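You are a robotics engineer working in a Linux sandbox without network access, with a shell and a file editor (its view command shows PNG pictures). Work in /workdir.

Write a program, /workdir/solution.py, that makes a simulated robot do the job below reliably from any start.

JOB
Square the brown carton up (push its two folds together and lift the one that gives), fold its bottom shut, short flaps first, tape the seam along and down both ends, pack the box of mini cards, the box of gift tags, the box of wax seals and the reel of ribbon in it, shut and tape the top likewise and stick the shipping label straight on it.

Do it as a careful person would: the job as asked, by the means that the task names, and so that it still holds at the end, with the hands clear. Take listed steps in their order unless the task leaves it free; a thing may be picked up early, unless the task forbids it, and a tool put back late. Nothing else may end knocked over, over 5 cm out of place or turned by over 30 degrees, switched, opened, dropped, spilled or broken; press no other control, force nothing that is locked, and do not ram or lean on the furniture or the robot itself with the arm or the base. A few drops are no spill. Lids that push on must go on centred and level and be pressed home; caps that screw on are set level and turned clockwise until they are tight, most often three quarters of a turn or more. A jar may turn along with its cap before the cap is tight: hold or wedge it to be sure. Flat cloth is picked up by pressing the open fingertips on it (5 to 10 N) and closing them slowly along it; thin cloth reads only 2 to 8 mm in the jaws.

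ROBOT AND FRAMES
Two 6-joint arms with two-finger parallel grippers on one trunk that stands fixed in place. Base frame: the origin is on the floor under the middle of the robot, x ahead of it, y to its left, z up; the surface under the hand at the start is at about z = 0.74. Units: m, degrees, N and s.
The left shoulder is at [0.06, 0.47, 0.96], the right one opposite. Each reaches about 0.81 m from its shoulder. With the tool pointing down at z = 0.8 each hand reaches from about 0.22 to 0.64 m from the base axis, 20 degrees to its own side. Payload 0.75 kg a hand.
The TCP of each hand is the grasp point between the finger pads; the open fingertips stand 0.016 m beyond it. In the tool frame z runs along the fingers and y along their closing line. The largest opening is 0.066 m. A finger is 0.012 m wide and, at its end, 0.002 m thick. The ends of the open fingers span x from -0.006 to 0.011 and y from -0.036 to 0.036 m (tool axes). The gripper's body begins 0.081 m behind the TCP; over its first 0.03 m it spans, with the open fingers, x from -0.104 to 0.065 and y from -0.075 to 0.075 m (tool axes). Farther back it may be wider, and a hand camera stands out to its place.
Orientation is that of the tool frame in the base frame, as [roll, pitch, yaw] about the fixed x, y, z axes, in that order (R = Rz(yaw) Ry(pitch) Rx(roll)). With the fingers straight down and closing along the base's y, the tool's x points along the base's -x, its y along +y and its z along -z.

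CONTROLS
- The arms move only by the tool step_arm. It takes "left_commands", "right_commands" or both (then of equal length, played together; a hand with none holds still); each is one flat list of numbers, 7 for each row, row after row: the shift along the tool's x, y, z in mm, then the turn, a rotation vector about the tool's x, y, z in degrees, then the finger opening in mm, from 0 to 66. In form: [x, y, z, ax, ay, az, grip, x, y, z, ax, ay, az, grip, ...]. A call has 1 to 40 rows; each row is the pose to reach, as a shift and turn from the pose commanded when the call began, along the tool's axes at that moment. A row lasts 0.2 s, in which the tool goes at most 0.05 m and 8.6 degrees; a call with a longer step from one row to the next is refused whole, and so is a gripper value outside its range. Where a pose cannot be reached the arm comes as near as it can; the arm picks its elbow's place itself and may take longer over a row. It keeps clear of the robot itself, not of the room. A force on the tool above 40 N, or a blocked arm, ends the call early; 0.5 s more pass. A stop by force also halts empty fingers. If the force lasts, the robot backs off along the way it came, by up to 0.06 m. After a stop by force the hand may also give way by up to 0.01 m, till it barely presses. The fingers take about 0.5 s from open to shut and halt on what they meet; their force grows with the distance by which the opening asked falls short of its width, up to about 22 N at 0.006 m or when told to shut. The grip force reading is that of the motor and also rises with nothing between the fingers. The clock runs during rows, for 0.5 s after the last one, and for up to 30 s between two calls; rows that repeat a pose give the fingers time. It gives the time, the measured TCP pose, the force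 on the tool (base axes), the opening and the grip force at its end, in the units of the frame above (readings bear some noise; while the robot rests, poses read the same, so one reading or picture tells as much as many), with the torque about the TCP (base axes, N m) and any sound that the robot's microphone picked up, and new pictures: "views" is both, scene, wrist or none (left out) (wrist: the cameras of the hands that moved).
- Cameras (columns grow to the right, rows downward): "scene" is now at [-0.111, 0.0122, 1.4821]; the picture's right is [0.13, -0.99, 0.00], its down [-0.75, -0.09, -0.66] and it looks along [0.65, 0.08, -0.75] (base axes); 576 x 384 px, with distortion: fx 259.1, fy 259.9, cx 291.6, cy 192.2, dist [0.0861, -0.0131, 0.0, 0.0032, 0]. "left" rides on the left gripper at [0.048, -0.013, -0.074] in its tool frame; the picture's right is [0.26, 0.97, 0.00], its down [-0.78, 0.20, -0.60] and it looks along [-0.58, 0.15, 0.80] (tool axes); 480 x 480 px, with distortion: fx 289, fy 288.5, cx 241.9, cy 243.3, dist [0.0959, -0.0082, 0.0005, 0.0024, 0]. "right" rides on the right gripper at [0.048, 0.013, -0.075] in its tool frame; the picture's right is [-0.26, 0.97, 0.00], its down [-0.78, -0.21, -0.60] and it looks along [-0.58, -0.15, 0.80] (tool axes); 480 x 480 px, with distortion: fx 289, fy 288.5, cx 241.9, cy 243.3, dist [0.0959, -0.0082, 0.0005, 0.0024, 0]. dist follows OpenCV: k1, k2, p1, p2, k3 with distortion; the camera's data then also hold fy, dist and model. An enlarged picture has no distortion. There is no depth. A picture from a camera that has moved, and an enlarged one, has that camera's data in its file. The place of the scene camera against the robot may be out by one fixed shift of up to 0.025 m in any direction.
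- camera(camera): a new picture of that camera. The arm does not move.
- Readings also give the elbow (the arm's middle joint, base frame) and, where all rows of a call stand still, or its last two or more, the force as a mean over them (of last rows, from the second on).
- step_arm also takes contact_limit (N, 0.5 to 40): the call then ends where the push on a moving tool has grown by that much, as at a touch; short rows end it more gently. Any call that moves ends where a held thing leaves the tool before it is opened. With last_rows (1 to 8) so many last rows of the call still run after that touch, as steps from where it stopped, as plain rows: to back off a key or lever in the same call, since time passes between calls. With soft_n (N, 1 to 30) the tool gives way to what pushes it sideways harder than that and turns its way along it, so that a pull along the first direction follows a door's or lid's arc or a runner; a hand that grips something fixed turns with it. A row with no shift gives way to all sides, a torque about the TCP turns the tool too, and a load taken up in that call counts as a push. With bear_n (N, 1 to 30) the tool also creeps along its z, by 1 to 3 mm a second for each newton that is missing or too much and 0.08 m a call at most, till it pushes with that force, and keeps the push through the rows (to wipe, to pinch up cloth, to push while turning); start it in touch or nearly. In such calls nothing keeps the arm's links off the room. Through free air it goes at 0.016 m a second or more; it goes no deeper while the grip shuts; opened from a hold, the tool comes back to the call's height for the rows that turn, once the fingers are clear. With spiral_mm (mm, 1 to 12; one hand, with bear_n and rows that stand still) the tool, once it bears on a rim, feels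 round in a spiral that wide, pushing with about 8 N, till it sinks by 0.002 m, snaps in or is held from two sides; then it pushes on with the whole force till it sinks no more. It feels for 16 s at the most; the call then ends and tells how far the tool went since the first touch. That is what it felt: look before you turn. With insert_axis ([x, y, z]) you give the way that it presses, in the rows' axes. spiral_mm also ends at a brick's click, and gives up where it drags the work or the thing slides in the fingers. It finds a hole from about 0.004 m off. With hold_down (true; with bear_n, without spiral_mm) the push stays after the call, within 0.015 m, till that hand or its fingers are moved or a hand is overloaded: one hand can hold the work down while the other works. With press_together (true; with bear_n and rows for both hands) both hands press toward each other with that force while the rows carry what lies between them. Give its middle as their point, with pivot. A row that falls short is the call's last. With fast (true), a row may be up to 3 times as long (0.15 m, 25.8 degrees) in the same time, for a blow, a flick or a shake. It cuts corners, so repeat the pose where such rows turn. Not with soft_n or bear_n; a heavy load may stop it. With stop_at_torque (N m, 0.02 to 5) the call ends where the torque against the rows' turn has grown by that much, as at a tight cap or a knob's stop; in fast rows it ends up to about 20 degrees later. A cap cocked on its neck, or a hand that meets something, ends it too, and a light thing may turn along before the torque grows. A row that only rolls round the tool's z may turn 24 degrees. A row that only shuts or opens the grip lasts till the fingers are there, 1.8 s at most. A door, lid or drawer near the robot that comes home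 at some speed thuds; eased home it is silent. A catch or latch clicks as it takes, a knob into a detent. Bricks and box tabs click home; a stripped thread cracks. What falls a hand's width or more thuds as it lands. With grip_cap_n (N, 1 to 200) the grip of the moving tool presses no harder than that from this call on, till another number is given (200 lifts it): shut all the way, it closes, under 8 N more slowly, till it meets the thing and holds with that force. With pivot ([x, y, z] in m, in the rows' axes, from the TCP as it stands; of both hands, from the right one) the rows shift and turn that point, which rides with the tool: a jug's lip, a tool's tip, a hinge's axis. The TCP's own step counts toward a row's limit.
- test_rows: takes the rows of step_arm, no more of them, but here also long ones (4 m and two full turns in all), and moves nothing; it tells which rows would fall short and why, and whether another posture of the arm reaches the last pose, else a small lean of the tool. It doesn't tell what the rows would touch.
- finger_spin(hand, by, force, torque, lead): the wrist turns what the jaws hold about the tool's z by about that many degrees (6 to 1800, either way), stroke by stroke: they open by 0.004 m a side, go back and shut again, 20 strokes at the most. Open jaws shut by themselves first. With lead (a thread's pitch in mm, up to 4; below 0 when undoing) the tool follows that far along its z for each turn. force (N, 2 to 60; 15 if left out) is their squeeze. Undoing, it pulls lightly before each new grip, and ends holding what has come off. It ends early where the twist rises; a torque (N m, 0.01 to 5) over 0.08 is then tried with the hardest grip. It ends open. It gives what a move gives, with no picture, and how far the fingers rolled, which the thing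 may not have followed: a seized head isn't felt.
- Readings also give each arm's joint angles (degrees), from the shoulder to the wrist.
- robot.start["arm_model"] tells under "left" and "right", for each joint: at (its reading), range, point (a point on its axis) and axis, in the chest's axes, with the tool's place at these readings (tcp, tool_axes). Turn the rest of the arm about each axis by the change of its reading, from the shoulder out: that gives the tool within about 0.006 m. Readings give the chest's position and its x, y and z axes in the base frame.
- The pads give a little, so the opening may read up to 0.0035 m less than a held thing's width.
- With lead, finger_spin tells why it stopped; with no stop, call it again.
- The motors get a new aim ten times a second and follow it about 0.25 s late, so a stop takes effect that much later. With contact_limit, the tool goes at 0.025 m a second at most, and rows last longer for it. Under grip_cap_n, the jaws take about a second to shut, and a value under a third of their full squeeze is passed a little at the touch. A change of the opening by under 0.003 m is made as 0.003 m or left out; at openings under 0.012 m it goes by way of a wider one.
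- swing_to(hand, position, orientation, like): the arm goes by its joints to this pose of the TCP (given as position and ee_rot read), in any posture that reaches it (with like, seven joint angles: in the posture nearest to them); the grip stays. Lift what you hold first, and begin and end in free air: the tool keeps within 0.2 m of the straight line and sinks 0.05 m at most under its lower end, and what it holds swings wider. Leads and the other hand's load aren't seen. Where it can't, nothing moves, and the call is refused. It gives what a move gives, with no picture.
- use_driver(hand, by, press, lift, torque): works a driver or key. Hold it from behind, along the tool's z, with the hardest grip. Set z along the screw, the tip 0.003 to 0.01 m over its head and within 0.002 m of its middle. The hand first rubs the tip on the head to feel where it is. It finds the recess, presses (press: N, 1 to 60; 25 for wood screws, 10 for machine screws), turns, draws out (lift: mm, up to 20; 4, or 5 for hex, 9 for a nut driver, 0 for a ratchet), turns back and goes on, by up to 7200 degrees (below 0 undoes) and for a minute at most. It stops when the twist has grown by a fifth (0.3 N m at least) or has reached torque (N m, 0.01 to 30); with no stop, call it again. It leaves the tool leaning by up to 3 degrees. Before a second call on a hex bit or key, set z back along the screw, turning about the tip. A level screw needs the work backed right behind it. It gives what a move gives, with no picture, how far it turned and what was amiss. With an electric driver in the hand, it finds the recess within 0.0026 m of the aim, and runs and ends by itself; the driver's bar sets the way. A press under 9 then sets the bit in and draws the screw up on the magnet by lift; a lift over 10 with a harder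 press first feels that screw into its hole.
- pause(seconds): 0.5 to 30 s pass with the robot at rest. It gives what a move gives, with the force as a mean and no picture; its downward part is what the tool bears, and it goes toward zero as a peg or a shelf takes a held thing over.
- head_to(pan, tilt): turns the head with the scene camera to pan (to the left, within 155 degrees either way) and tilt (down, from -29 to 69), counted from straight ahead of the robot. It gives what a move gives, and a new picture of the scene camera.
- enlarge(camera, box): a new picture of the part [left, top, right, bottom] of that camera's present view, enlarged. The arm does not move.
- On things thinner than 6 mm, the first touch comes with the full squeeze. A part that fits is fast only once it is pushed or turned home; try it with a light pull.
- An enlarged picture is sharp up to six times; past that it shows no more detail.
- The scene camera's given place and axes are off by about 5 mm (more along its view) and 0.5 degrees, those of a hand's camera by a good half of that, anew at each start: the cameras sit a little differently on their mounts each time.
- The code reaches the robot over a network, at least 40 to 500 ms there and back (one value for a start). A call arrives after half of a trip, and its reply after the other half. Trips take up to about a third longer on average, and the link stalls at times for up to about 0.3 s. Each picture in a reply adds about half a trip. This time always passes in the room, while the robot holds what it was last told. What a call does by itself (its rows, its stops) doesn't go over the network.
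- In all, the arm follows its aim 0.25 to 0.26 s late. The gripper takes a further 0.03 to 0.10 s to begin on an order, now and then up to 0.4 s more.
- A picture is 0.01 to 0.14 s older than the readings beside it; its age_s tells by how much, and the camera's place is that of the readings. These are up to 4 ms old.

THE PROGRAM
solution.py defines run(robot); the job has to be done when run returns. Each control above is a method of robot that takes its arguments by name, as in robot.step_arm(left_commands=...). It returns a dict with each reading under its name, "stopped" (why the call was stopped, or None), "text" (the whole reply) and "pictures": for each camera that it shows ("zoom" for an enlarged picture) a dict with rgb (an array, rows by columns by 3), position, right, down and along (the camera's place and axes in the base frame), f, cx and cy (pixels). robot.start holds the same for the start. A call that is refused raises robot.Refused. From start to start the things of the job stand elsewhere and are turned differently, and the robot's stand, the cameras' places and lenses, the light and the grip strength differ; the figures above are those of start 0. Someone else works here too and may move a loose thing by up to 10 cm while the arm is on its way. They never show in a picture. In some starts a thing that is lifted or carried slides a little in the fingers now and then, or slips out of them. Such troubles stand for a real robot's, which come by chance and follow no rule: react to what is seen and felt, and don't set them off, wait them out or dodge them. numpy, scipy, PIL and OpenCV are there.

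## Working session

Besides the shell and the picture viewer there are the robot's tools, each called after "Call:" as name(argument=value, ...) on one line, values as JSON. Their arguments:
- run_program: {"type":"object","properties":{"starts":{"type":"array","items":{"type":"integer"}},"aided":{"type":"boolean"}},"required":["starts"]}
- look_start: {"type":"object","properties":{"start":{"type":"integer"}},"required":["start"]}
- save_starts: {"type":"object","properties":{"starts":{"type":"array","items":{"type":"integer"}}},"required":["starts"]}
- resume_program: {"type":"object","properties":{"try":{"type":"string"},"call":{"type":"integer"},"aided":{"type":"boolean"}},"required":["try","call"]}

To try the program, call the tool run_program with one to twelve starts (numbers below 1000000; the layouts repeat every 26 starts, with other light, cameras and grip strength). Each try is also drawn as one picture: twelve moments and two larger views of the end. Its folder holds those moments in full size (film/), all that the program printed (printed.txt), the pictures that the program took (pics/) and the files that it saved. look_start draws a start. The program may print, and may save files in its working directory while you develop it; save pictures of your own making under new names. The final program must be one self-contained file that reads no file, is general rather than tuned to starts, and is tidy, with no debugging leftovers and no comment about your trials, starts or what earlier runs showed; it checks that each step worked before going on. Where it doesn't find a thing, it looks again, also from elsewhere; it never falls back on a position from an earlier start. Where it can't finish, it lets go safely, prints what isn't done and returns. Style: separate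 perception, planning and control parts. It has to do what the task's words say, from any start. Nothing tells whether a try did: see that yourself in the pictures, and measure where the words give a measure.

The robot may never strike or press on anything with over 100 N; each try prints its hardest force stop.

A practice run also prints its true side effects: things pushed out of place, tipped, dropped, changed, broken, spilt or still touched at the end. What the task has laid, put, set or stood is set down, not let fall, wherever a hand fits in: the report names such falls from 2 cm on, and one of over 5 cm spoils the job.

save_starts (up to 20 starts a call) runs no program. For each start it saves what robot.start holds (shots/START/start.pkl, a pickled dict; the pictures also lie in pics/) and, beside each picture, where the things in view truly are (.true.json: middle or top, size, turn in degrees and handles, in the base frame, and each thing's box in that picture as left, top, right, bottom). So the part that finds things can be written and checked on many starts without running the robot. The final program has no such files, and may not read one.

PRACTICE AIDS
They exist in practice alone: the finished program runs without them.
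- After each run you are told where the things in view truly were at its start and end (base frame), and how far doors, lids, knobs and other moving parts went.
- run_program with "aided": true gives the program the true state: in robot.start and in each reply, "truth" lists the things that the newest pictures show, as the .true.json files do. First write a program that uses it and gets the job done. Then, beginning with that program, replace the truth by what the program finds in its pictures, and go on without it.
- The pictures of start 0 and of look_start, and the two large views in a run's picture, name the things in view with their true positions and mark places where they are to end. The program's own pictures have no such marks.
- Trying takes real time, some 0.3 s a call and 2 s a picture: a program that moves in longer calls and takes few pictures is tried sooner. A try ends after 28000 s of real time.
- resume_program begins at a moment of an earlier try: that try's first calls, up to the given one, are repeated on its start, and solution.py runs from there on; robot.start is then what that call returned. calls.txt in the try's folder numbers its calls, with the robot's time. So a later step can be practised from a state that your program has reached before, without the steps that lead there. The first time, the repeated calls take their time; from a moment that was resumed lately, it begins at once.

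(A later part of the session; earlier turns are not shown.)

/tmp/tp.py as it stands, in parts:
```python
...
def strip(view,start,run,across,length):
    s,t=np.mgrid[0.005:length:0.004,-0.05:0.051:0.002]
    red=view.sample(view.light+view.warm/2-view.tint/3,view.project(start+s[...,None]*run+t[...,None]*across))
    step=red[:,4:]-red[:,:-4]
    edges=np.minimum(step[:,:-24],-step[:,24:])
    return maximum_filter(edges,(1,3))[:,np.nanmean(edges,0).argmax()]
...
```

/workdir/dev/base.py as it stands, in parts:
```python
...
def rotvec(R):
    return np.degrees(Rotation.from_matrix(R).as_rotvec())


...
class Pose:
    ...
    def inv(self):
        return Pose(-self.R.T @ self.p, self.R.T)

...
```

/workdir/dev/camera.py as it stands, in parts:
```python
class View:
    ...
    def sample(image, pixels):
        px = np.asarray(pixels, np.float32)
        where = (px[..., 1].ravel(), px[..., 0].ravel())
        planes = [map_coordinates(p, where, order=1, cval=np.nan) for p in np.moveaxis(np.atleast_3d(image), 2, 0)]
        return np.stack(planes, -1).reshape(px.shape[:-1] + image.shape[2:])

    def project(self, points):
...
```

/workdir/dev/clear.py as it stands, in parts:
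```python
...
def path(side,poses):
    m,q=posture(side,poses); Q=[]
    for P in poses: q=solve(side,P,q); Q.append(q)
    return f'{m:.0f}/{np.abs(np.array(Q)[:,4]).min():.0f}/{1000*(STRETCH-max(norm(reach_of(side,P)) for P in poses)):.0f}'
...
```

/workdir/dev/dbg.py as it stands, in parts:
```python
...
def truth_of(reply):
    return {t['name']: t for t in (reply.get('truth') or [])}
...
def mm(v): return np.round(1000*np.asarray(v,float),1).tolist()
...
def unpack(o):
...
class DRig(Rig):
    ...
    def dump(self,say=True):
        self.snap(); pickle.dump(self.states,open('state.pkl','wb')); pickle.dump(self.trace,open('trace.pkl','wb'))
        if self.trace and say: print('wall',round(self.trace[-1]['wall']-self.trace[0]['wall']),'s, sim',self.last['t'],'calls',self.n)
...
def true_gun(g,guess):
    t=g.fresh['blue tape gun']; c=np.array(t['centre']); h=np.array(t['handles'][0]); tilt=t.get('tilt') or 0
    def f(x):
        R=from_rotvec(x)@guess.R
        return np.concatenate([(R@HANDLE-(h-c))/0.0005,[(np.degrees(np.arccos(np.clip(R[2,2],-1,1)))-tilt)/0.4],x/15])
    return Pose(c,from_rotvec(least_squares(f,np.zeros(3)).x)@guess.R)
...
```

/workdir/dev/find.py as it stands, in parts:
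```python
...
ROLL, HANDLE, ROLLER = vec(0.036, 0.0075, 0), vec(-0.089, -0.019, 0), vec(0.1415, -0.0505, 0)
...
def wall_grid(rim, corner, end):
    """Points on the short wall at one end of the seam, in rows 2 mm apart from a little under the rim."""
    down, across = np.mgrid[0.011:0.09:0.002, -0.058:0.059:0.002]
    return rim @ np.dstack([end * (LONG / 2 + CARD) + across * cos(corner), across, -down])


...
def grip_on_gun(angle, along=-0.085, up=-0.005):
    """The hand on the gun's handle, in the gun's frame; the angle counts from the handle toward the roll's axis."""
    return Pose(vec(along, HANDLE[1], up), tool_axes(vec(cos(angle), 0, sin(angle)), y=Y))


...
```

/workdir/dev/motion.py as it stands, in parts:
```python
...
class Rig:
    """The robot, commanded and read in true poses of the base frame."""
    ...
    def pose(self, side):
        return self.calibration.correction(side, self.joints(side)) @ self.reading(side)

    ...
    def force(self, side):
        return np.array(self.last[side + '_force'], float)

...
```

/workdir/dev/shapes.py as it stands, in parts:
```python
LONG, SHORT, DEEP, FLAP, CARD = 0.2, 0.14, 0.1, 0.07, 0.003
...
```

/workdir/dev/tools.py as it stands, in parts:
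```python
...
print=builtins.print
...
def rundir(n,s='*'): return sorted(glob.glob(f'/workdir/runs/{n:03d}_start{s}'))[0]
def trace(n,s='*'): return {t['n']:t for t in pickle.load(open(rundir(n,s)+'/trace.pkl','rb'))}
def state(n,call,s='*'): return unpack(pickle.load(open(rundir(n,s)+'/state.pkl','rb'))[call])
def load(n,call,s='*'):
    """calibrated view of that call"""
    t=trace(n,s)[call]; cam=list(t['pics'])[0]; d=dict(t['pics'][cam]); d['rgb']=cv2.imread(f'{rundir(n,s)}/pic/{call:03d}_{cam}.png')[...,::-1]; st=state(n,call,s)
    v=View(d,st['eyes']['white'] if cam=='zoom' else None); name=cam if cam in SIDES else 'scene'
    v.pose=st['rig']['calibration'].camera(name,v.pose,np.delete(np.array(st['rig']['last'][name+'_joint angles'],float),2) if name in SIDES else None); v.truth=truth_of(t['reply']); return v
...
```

View /workdir/out/m.png

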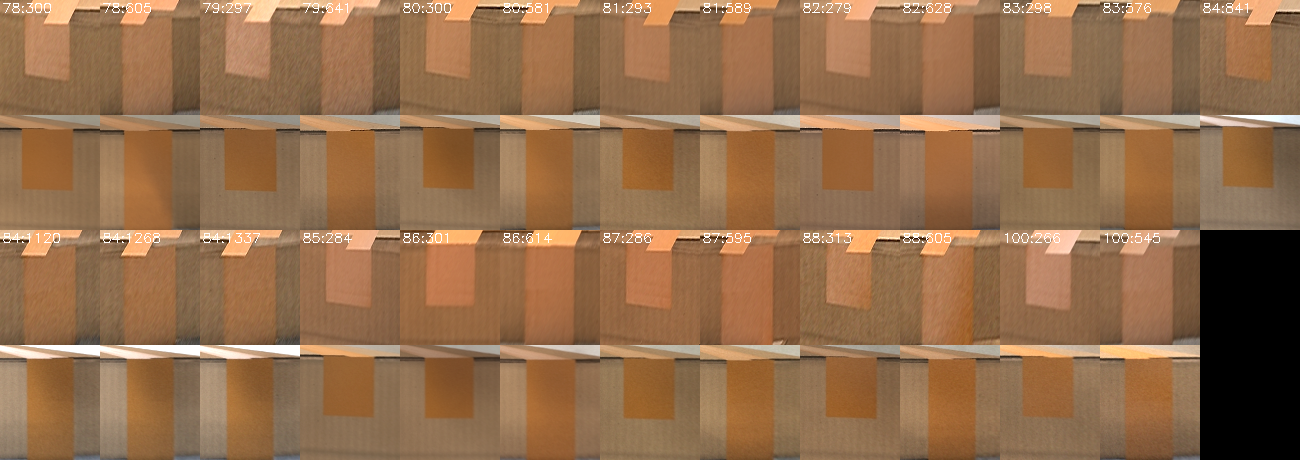

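```bash
cd /workdir && cat > /tmp/legs.py <<'E'
exec(open('/workdir/dev/tools.py').read())
import re,sys,os
cases=[]
for n,ss in ((96,range(56,66)),(98,range(66,78)),(99,[*range(78,89),100])):
    for s in ss:
        try: d=rundir(n,s)
        except IndexError: continue
        L=open(d+'/log.txt').read(); T=trace(n,s)
        for c in map(int,re.findall(r'#(\d+) leg',L)):
            z=max(k for k,t in T.items() if k<=c and t['name']=='enlarge'); J=state(n,c-1,s)['job']
            view=load(n,z,s)
            red = view.sample(view.light + view.warm / 2 - view.tint / 3, view.project(wall_grid(J['rim'], J['corner'], -1)))
            cases.append((n,s,c,red))
pickle.dump(cases,open('/tmp/reds.pkl','wb'))
E
python3 /tmp/legs.py; cat > /tmp/legs2.py <<'E'
import pickle,cv2,numpy as np
for n,s,c,red in pickle.load(open('/tmp/reds.pkl','rb')):
    step = cv2.blur(red[:, 4:] - red[:, :-4], (1, 3))
    edges = np.minimum(step[:, :-24], -step[:, 24:])
    k=edges.mean(0).argmax(); e=cv2.dilate(edges, np.ones((3, 3)))[:, k]
    band=red[:,k+4:k+24]; lev=np.median(band[10:20])
    br=np.median(band,1)-lev; mx=np.percentile(band,80,axis=1)-lev
    if e[:8].min()<0.14 or mx[0]>0.15: print(n,s,c,k,np.round(e[:8]*100).astype(int).tolist(),np.round(br[:8]*100).astype(int).tolist(),np.round(mx[:8]*100).astype(int).tolist())
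E
python3 /tmp/legs2.py; cat > /tmp/edge.py <<'E'
exec(open('/workdir/dev/tools.py').read())
import re,os
for d in sorted(glob.glob('/workdir/runs/09[4-9]_start*')):
    if not os.path.exists(d+'/trace.pkl'): continue
    L=open(d+'/log.txt').read(); T={t['n']:t for t in pickle.load(open(d+'/trace.pkl','rb'))}; o=[]
    for c in map(int,re.findall(r'#(\d+) landed',L)):
        st=[k for k in sorted(T) if T[k]['name']=='step_arm' and 'right_commands' in T[k]['args']]
        i=max(j for j,k in enumerate(st) if k<=c)
        h=lambda k:''.join(w.strip()[0] for l in T[k]['reply']['text'].split('\n') if 'heard' in l for w in l[7:].split(',')) or '-'
        o.append(' '.join(h(k) for k in st[i-4:i+2]))
    print(d[-11:],' | '.join(o))
E
python3 /tmp/edge.py
```

```text
96 57 607 17 [10, 13, 13, 13, 12, 12, 13, 13] [3, 2, 2, 2, 2, 2, 1, 1] [12, 5, 3, 3, 3, 3, 3, 3]
96 58 441 17 [14, 14, 14, 15, 16, 17, 17, 17] [2, 2, 1, 1, 1, 1, 1, 1] [2, 2, 2, 1, 1, 1, 1, 1]
96 58 726 16 [0, 0, 1, 1, 3, 6, 10, 13] [-19, -18, -18, -18, -16, -13, -8, -3] [-18, -17, -16, -16, -15, -13, -7, -3]
96 60 281 16 [11, 12, 12, 12, 12, 13, 14, 15] [1, 1, 1, 1, 1, 1, 1, 1] [2, 2, 2, 2, 2, 1, 2, 2]
96 60 601 17 [12, 13, 13, 13, 12, 12, 12, 12] [2, 1, 1, 1, 1, 1, 1, 1] [7, 2, 2, 2, 1, 1, 1, 2]
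96 62 238 15 [0, 1, 2, 5, 10, 13, 15, 15] [-17, -18, -17, -16, -10, -3, 0, 1] [-17, -16, -16, -13, -7, -2, 1, 2]
96 62 312 15 [1, 1, 2, 5, 9, 14, 15, 16] [-17, -18, -17, -16, -10, -4, -1, 0] [-17, -17, -16, -12, -6, -1, 1, 2]
96 63 266 16 [13, 13, 13, 14, 15, 16, 16, 16] [3, 2, 1, 1, 0, 0, 1, 1] [3, 3, 3, 2, 1, 2, 2, 3]
96 64 244 15 [12, 13, 13, 13, 15, 15, 15, 15] [2, 2, 1, 1, 1, 1, 1, 1] [3, 3, 2, 2, 2, 2, 2, 2]
96 64 616 16 [16, 16, 16, 16, 16, 16, 15, 12] [1, 1, 1, 1, 1, 1, 1, 0] [7, 3, 2, 2, 2, 3, 2, 2]
96 65 269 16 [13, 14, 14, 14, 15, 16, 17, 17] [1, 1, 1, 1, 1, 1, 1, 1] [2, 2, 2, 2, 2, 2, 2, 2]
96 65 579 17 [12, 12, 12, 12, 12, 13, 14, 14] [1, 1, 1, 1, 0, 0, 0, 1] [24, 6, 2, 1, 1, 1, 1, 1]
98 67 545 16 [13, 14, 16, 16, 16, 16, 16, 16] [2, 2, 1, 1, 1, 1, 1, 1] [25, 7, 2, 2, 2, 1, 1, 1]
98 68 616 15 [13, 13, 14, 14, 14, 14, 15, 15] [2, 2, 1, 1, 1, 1, 2, 2] [3, 3, 2, 2, 2, 2, 2, 2]
98 71 532 17 [9, 11, 12, 13, 13, 13, 13, 13] [2, 2, 2, 2, 2, 1, 1, 1] [16, 8, 4, 2, 2, 2, 3, 3]
98 73 710 17 [12, 16, 16, 16, 16, 16, 17, 17] [2, 1, 1, 1, 1, 1, 1, 2] [12, 5, 3, 3, 3, 2, 2, 3]
98 75 306 15 [12, 12, 13, 13, 13, 12, 11, 11] [2, 1, 0, 0, 0, 0, 0, 0] [9, 2, 1, 1, 1, 1, 1, 0]
98 76 606 17 [13, 14, 17, 17, 17, 17, 17, 18] [1, 1, 1, 1, 1, 1, 1, 1] [35, 18, 5, 2, 2, 2, 2, 2]
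98 77 587 16 [11, 13, 15, 15, 15, 15, 16, 17] [1, 1, 0, 0, 0, 0, 0, 0] [14, 3, 1, 1, 1, 1, 1, 1]
99 78 300 16 [15, 15, 15, 15, 13, 13, 13, 13] [5, 3, 2, 3, 2, 1, 2, 1] [9, 4, 4, 3, 4, 3, 3, 4]
99 79 641 17 [15, 15, 15, 14, 14, 14, 15, 15] [3, 3, 2, 2, 1, 2, 2, 2] [20, 6, 4, 3, 3, 3, 2, 3]
99 80 581 17 [13, 14, 14, 14, 14, 14, 13, 13] [1, 0, 0, 0, 0, 0, 0, 0] [6, 1, 1, 1, 0, 0, 1, 1]
99 81 293 17 [13, 13, 13, 13, 12, 12, 12, 13] [5, 2, 1, 0, 1, 0, 0, 0] [11, 2, 1, 1, 1, 1, 1, 1]
99 82 279 16 [14, 14, 14, 14, 15, 15, 16, 16] [2, 2, 2, 2, 2, 1, 1, 1] [3, 3, 3, 2, 2, 2, 2, 2]
99 82 628 17 [13, 13, 13, 14, 14, 14, 14, 14] [3, 2, 2, 2, 2, 2, 2, 2] [6, 3, 3, 3, 3, 3, 3, 3]
99 84 841 16 [12, 12, 13, 14, 15, 15, 15, 15] [6, 2, 1, 1, 1, 2, 2, 1] [15, 4, 4, 3, 3, 3, 3, 3]
99 84 1120 0 [1, 1, 1, 1, 0, -1, -1, -1] [1, 0, -1, -1, -2, -1, -1, -1] [20, 20, 20, 20, 20, 21, 19, 19]
99 84 1268 0 [1, 1, 1, 1, 0, 0, 0, 0] [0, 1, 0, -1, 0, -1, -1, -1] [18, 19, 18, 18, 19, 18, 18, 18]
99 84 1337 0 [1, 1, 1, 1, 1, 1, 0, 0] [1, 1, 1, -1, -2, -2, -1, -2] [18, 18, 18, 18, 17, 17, 18, 18]
99 87 595 17 [14, 15, 15, 15, 15, 15, 16, 16] [1, 1, 1, 0, 0, 0, 0, 0] [8, 1, 1, 1, 1, 1, 1, 1]
99 88 313 16 [12, 12, 12, 11, 13, 14, 15, 15] [2, 1, 1, 0, 1, 1, 1, 1] [3, 2, 2, 3, 2, 2, 1, 2]
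99 88 605 16 [15, 18, 18, 18, 18, 18, 18, 18] [2, 1, 1, 1, 1, 2, 1, 1] [17, 5, 2, 2, 3, 3, 3, 2]
99 100 266 16 [13, 13, 13, 14, 14, 14, 14, 14] [3, 1, 1, 1, 1, 1, 1, 0] [6, 2, 2, 2, 2, 2, 2, 2]
094_start46 
095_start46 
096_start56 
096_start57 
096_start58 
096_start59 
096_start60 
096_start61 
096_start62 
096_start63 
096_start64 
096_start65 
097_start46 
098_start66 - r r - r r | - r r - r r | - r r - r r
098_start67 - r r - r r | - r r - r r
098_start68 r rr - rr - r | rsr r r - r r
098_start69 r r r - r r | - rsr r - r r
098_start70 r r r - r r | r r r - r r
098_start71 - r r - r r | - rsr r - r r
098_start72 r r r - r r | - r r - r r
098_start73 - r r - r r | - r r - r r | r sr r - r r
098_start74 - r r - r r | r r r - - r
098_start75 r r r - r rr | r r r - - r
098_start76 - r r - r r | r sr r r r r
098_start77 - r r r r r | r sr r - r r
99_start100 r r r - r r | r r r r - r
099_start78 r r r - r r | rsr r r - r r
099_start79 - r r - r r | r rsr r - r r
099_start80 - r r - r r | - r r - r r
099_start81 r r r r r r | r r r - r r
099_start82 r r r - r r | r r r - r r
099_start83 - r r - r r | r sr r - r r
099_start84 - r r r - r | r sr r - r r | r rsr r - sr - | r r r - r r | r r r - r r
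099_start85 r r r r r r | r r r - - -
099_start86 r r r - r r | r sr r - r r
099_start87 - r r - r r | r sr r - r r
099_start88 r r r - r r | r r r - r r
```

```bash
cd /workdir && python3 /tmp/seq.py 99 78,1 79,1 80,1 81,1 82,1 86,1 87,1 88,1 100,1 | cut -c1-260;  python3 /tmp/seq.py 98 68,1 69,1 71,1 76,1 77,1 70,1 72,1 | cut -c1-260; for s in 78 79 80 81 82 83 86 87 88 100; do grep -E "grip" runs/099_start$s/log.txt | tail -2 | head -1; done
```

```text
78 1 570 to(-130,-56) at(-129,-57) F0,-15  | 571 to(-72,-49) at(-98,-48) F7,-8 rip, snap, rip | 572 to(-68,-22) at(-93,-26) F-4,-14 rip | 573 to(-61,1) at(-91,-3) F-2,-14 rip | 574 to(-88,24) at(-91,25) F-1,-15  | 575 to(-89,-10) at(-90,13) F-8,9 rip | 576 to(
79 1 607 to(-130,-56) at(-133,-54) F-5,-3  | 608 to(-72,-49) at(-94,-59) F10,-6 rip | 609 to(-68,-22) at(-91,-36) F-4,-11 rip, snap, rip | 610 to(-61,11) at(-90,-2) F9,-13 rip | 611 to(-88,34) at(-90,19) F2,-13  | 612 to(-89,-10) at(-93,15) F-9,16 rip | 613 to
80 1 548 to(-130,-56) at(-132,-54) F-0,-12  | 549 to(-72,-49) at(-95,-44) F10,-8  | 550 to(-68,-22) at(-93,-19) F9,-11 rip | 551 to(-61,-3) at(-93,-0) F8,-12 rip | 552 to(-88,21) at(-92,23) F4,-13  | 553 to(-89,-10) at(-92,15) F-9,11 rip | 554 to(-50,-10) at(-
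81 1 554 to(-130,-56) at(-130,-57) F-3,-11  | 555 to(-72,-49) at(-95,-46) F11,-9 rip | 556 to(-68,-22) at(-95,-20) F11,-11 rip | 557 to(-61,-3) at(-94,-3) F12,-13 rip | 558 to(-88,21) at(-91,23) F7,-14  | 559 to(-89,-10) at(-91,12) F-11,10 rip | 560 to(-50,-10
82 1 593 to(-130,-56) at(-129,-56) F1,-13  | 594 to(-72,-49) at(-97,-48) F9,-8 rip | 595 to(-68,-22) at(-93,-24) F-3,-13 rip | 596 to(-61,-1) at(-90,2) F8,-9 rip | 597 to(-88,23) at(-91,23) F-2,-13  | 598 to(-89,-10) at(-90,11) F-9,9 rip | 599 to(-50,-10) at(-
86 1 580 to(-130,-56) at(-130,-56) F12,-8  | 581 to(-72,-49) at(-97,-59) F10,-9 rip | 582 to(-68,-22) at(-95,-32) F9,-12 snap, rip | 583 to(-61,7) at(-94,-6) F11,-13 rip | 584 to(-88,31) at(-92,24) F7,-14  | 585 to(-89,-10) at(-94,11) F-9,14 rip | 586 to(-50,-
87 1 560 to(-130,-56) at(-132,-53) F0,-13  | 561 to(-72,-49) at(-95,-44) F8,-8 rip | 562 to(-68,-22) at(-92,-18) F9,-11 snap, rip | 563 to(-61,-3) at(-91,-1) F7,-12 rip | 564 to(-88,21) at(-93,27) F6,-12  | 565 to(-89,-10) at(-92,18) F-3,5 rip | 566 to(-50,-10
88 1 570 to(-130,-56) at(-131,-53) F-9,-5  | 571 to(-72,-49) at(-100,-44) F10,-9 rip | 572 to(-68,-22) at(-94,-18) F11,-13 rip | 573 to(-61,-3) at(-93,-1) F11,-14 rip | 574 to(-88,21) at(-94,23) F7,-14  | 575 to(-89,-10) at(-95,15) F-3,2 rip | 576 to(-50,-10) 
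100 1 513 to(-130,-56) at(-131,-55) F-12,-3  | 514 to(-72,-49) at(-97,-45) F8,-8 rip | 515 to(-68,-22) at(-93,-22) F7,-10 rip | 516 to(-61,-3) at(-92,2) F7,-10 rip | 517 to(-88,21) at(-93,23) F3,-11 rip | 518 to(-89,-10) at(-90,10) F-9,8  | 519 to(-50,-10) at(
68 1 581 to(-72,-49) at(-97,-53) F9,-7 rip, snap, rip | 583 to(-68,-22) at(-95,-29) F7,-11 rip | 584 to(-61,4) at(-89,-2) F8,-11 rip | 585 to(-88,28) at(-89,25) F2,-9  | 586 to(-89,-10) at(-89,8) F-9,11 rip | 588 to(-50,-10) at(-58,9) F-10,9 rip | 591 to(100,-
69 1 559 to(-72,-49) at(-93,-54) F8,-7  | 561 to(-68,-22) at(-91,-28) F0,-12 rip, snap, rip | 562 to(-61,3) at(-88,-4) F8,-11 rip | 563 to(-88,27) at(-92,22) F1,-12  | 564 to(-89,-10) at(-91,12) F-5,9 rip | 566 to(-50,-10) at(-59,12) F-8,12 rip | 569 to(100,-1
71 1 494 to(-72,-49) at(-96,-55) F11,-8  | 496 to(-68,-22) at(-93,-34) F6,-12 rip, snap, rip | 497 to(-61,9) at(-91,-0) F11,-12 rip | 498 to(-88,32) at(-91,26) F3,-9  | 499 to(-89,-10) at(-93,12) F-9,14 rip | 501 to(-50,-10) at(-61,12) F-10,13 rip | 504 to(100
76 1 570 to(-72,-49) at(-95,-52) F8,-8 rip | 572 to(-68,-22) at(-90,-25) F5,-11 snap, rip | 573 to(-61,0) at(-89,-3) F9,-13 rip | 574 to(-88,24) at(-90,23) F3,-13 rip | 575 to(-89,-10) at(-92,20) F-8,15 rip | 577 to(-50,-10) at(-63,20) F-10,14 rip | 580 to(100
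77 1 547 to(-72,-49) at(-99,-46) F7,-6 rip | 549 to(-68,-22) at(-94,-20) F8,-10 snap, rip | 550 to(-61,-3) at(-94,-3) F8,-12 rip | 551 to(-88,21) at(-97,23) F3,-12  | 552 to(-89,-10) at(-97,17) F-8,11 rip | 554 to(-50,-10) at(-65,17) F-10,11 rip | 557 to(100,-
70 1 538 to(-72,-49) at(-97,-47) F8,-8 rip | 540 to(-68,-22) at(-94,-19) F9,-11 rip | 541 to(-61,-3) at(-94,-3) F8,-12 rip | 542 to(-88,21) at(-93,22) F1,-10  | 543 to(-89,-10) at(-92,11) F-9,9 rip | 545 to(-50,-10) at(-58,11) F-8,8 rip | 548 to(100,-10) at(91
72 1 532 to(-72,-49) at(-93,-47) F10,-9  | 534 to(-68,-22) at(-93,-23) F9,-11 rip | 535 to(-61,-2) at(-87,-3) F9,-10 rip | 536 to(-88,21) at(-95,24) F4,-12  | 537 to(-89,-10) at(-93,13) F-8,11 rip | 539 to(-50,-10) at(-61,13) F-10,11 rip | 542 to(100,-10) at(9
#567 grip 0.62 [50.5003 -0.0844 -0.0113]
#603 grip 0.61 [42.8529 -0.0832 -0.0109]
#544 grip 0.6 [39.0429 -0.088  -0.0082]
#550 grip 0.58 [39.7007 -0.0862 -0.0083]
#589 grip 0.61 [47.0711 -0.0885 -0.0113]
#539 grip 0.56 [42.6371 -0.0898 -0.0072]
#577 grip 0.65 [41.6754 -0.0929 -0.0066]
#556 grip 0.57 [40.2107 -0.0927 -0.0089]
#566 grip 0.57 [39.7231 -0.0994 -0.0092]
#509 grip 0.56 [41.7354 -0.092  -0.0101]
```

```bash
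cd /workdir && cat > /tmp/gs.py <<'E'
exec(open('/workdir/dev/tools.py').read())
import re
for n,ss in ((99,[*range(78,89),100]),):
  for s in ss:
    L=open(rundir(n,s)+'/log.txt').read(); T=trace(n,s); S=pickle.load(open(rundir(n,s)+'/state.pkl','rb'))
    G=[(int(a),[float(x) for x in b.split()]) for a,b in re.findall(r'#(\d+) grip \S+ \[([^\]]*)\]',L)]
    for c1 in map(int,re.findall(r'#(\d+) landed',L)):
        c,gp=[(c,g) for c,g in G if c<c1][-1]
        st=unpack(S[c]); g=Rig.__new__(Rig); g.__dict__.update(st['rig']); g.fresh=truth_of(T[c]['reply'])
        K=g.pose('right')@grip_on_gun(*gp).inv()
        if 'blue tape gun' not in g.fresh: print(s,'not seen'); continue
        D=K.inv()@true_gun(g,K)
        st=unpack(S[c1+1]); g2=Rig.__new__(Rig); g2.__dict__.update(st['rig']); rim_=st['job']['rim']
        N=rim_.inv()@g2.pose('right')@grip_on_gun(*gp).inv(); Nt=N@D
        f=lambda G:f"roller {mm(G@ROLLER-CARD*Z)} beta {np.degrees(np.arcsin(-G.R[0,0])):.1f} side {np.degrees(np.arcsin(G.R[2,2])):.1f}"
        print(s,c1,np.round(gp,3),'err rot',np.round(rotvec(D.R),1),'kin',f(N),'| true',f(Nt),'F',np.round(rim_.R.T@g2.force('right')).tolist())
E
python3 /tmp/gs.py
```

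```text
78 271 [43.082 -0.088 -0.012] err rot [-0.8 -0.3 -1.6] kin roller [-59.7, 4.0, 14.4] beta 5.0 side 2.3 | true roller [-60.4, 3.9, 15.4] beta 3.4 side 2.6 F [-10.0, 14.0, 13.0]
78 575 [50.5   -0.084 -0.011] err rot [-2.4 -0.2 -1.9] kin roller [-56.7, 0.9, 12.3] beta 4.4 side 1.6 | true roller [-57.2, 1.7, 13.0] beta 2.6 side 2.0 F [-10.0, 13.0, 8.0]
79 267 [41.362 -0.085 -0.01 ] err rot [ 1.2  0.3 -1.5] kin roller [-56.0, 1.2, 15.8] beta 4.6 side 1.9 | true roller [-49.7, 2.0, 14.0] beta 3.0 side 1.4 F [-11.0, 14.0, 16.0]
79 612 [42.853 -0.083 -0.011] err rot [-1.7  0.2 -1.2] kin roller [-61.5, 6.8, 15.0] beta 4.7 side 2.4 | true roller [-56.2, 9.3, 12.2] beta 3.5 side 2.4 F [-9.0, 11.0, 16.0]
80 271 [43.006 -0.09  -0.01 ] err rot [-1.  -0.  -2.1] kin roller [-56.0, -1.1, 17.6] beta 4.7 side 1.9 | true roller [-43.0, -0.8, 16.4] beta 2.6 side 2.0 F [-10.0, 14.0, 14.0]
80 553 [39.043 -0.088 -0.008] err rot [-0.5  0.3 -1.3] kin roller [-59.5, 3.0, 15.2] beta 4.8 side 1.9 | true roller [-49.7, 2.0, 13.5] beta 3.5 side 1.7 F [-10.0, 15.0, 10.0]
81 263 [44.455 -0.085 -0.01 ] err rot [-6.  -0.5 -1.7] kin roller [-56.2, 0.8, 13.8] beta 4.5 side 1.9 | true roller [-50.4, 5.2, 11.4] beta 2.9 side 2.7 F [-11.0, 15.0, 13.0]
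81 559 [39.701 -0.086 -0.008] err rot [-2.7 -0.3 -1.5] kin roller [-59.4, -0.7, 12.4] beta 4.5 side 1.5 | true roller [-54.2, 0.7, 8.9] beta 3.1 side 1.9 F [-10.0, 16.0, 9.0]
82 251 [45.619 -0.088 -0.011] err rot [ 0.2 -0.1 -1.2] kin roller [-57.7, 3.7, 12.9] beta 4.8 side 2.4 | true roller [-51.2, 4.0, 11.7] beta 3.6 side 2.5 F [-10.0, 14.0, 12.0]
82 598 [47.071 -0.088 -0.011] err rot [ 0.1  0.3 -1.6] kin roller [-58.9, 2.3, 11.5] beta 4.7 side 1.6 | true roller [-52.2, 1.1, 10.2] beta 3.1 side 1.3 F [-10.0, 13.0, 8.0]
83 270 [43.547 -0.09  -0.009] err rot [ 2.9  0.8 -1.8] kin roller [-57.1, 1.0, 13.9] beta 4.7 side 1.9 | true roller [-45.8, -3.4, 12.6] beta 2.9 side 1.0 F [-9.0, 15.0, 13.0]
83 548 [42.637 -0.09  -0.007] err rot [-0.3  1.1 -2.1] kin roller [-59.4, 6.8, 12.4] beta 4.4 side 2.2 | true roller [-47.3, 3.1, 11.0] beta 2.4 side 1.1 F [-10.0, 15.0, 12.0]
84 812 [44.262 -0.086 -0.012] err rot [-4.9  1.1 -0.9] kin roller [-59.1, 3.2, 15.7] beta 5.2 side 2.7 | true roller [-52.3, 7.3, 12.5] beta 4.2 side 2.0 F [-10.0, 14.0, 13.0]
84 1090 [42.924 -0.086 -0.011] err rot [ 0.1  0.7 -1.3] kin roller [-61.3, 5.6, 13.8] beta 4.5 side 2.4 | true roller [-53.5, 8.5, 11.8] beta 3.2 side 1.7 F [-10.0, 13.0, 14.0]
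84 1157 [43.384 -0.086 -0.012] err rot [ 0.3  1.7 -1.1] kin roller [-55.1, 6.4, 15.2] beta 3.5 side 2.6 | true roller [-47.9, 5.0, 11.7] beta 2.4 side 0.9 F [-11.0, 10.0, 18.0]
84 1238 [49.766 -0.085 -0.012] err rot [-1.8  1.1 -0.9] kin roller [-60.4, 1.2, 14.2] beta 5.0 side 1.6 | true roller [-54.1, 4.3, 12.0] beta 4.1 side 0.7 F [-11.0, 13.0, 6.0]
84 1310 [39.302 -0.085 -0.01 ] err rot [-0.6  0.9 -1.2] kin roller [-59.4, 2.4, 14.0] beta 4.8 side 2.1 | true roller [-51.9, 4.4, 10.6] beta 3.6 side 1.2 F [-11.0, 14.0, 10.0]
85 256 [40.597 -0.095 -0.008] err rot [ 1.1  1.3 -1.6] kin roller [-57.6, -1.9, 11.2] beta 4.3 side 1.8 | true roller [-51.8, -7.0, 9.5] beta 2.6 side 0.4 F [-6.0, 13.0, 12.0]
85 542 [41.09  -0.097 -0.008] err rot [-1.5  0.8 -2.1] kin roller [-55.4, 1.2, 10.5] beta 4.3 side 1.5 | true roller [-47.6, 0.4, 8.7] beta 2.2 side 0.8 F [-7.0, 12.0, 5.0]
86 271 [41.93  -0.091 -0.009] err rot [-3.4  0.7 -2.3] kin roller [-57.4, 0.6, 12.7] beta 4.2 side 1.8 | true roller [-49.0, -2.7, 14.0] beta 1.9 side 1.2 F [-11.0, 15.0, 14.0]
86 585 [41.675 -0.093 -0.007] err rot [-0.5  0.8 -2. ] kin roller [-61.8, 5.8, 10.4] beta 4.4 side 2.4 | true roller [-54.5, -0.0, 11.7] beta 2.3 side 1.6 F [-10.0, 13.0, 14.0]
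87 256 [43.462 -0.093 -0.009] err rot [ 0.7  0.9 -1.6] kin roller [-57.6, 1.9, 14.9] beta 4.7 side 2.3 | true roller [-49.5, 5.5, 14.7] beta 3.1 side 1.4 F [-8.0, 14.0, 12.0]
87 565 [40.211 -0.093 -0.009] err rot [ 2.3  0.4 -2.4] kin roller [-59.4, 3.0, 17.9] beta 4.8 side 1.9 | true roller [-48.5, 7.1, 17.4] beta 2.4 side 1.4 F [-8.0, 12.0, 10.0]
88 283 [40.704 -0.098 -0.007] err rot [ 0.5  0.7 -1.6] kin roller [-57.3, -0.8, 10.7] beta 4.2 side 1.6 | true roller [-55.0, -4.7, 13.6] beta 2.6 side 0.8 F [-9.0, 16.0, 15.0]
88 575 [39.723 -0.099 -0.009] err rot [-0.4  0.6 -1.8] kin roller [-62.6, -0.1, 15.3] beta 4.7 side 1.7 | true roller [-59.6, -3.0, 18.2] beta 2.9 side 1.1 F [-11.0, 14.0, 11.0]
100 238 [40.148 -0.094 -0.01 ] err rot [ 1.4  1.5 -1.7] kin roller [-54.4, 0.8, 12.3] beta 4.3 side 1.8 | true roller [-51.1, -7.2, 12.1] beta 2.7 side 0.2 F [-9.0, 15.0, 11.0]
100 518 [41.735 -0.092 -0.01 ] err rot [-2.9  1.2 -1.7] kin roller [-57.7, 0.2, 10.3] beta 4.4 side 1.3 | true roller [-53.6, -3.8, 10.6] beta 2.6 side 0.2 F [-9.0, 14.0, 7.0]
```

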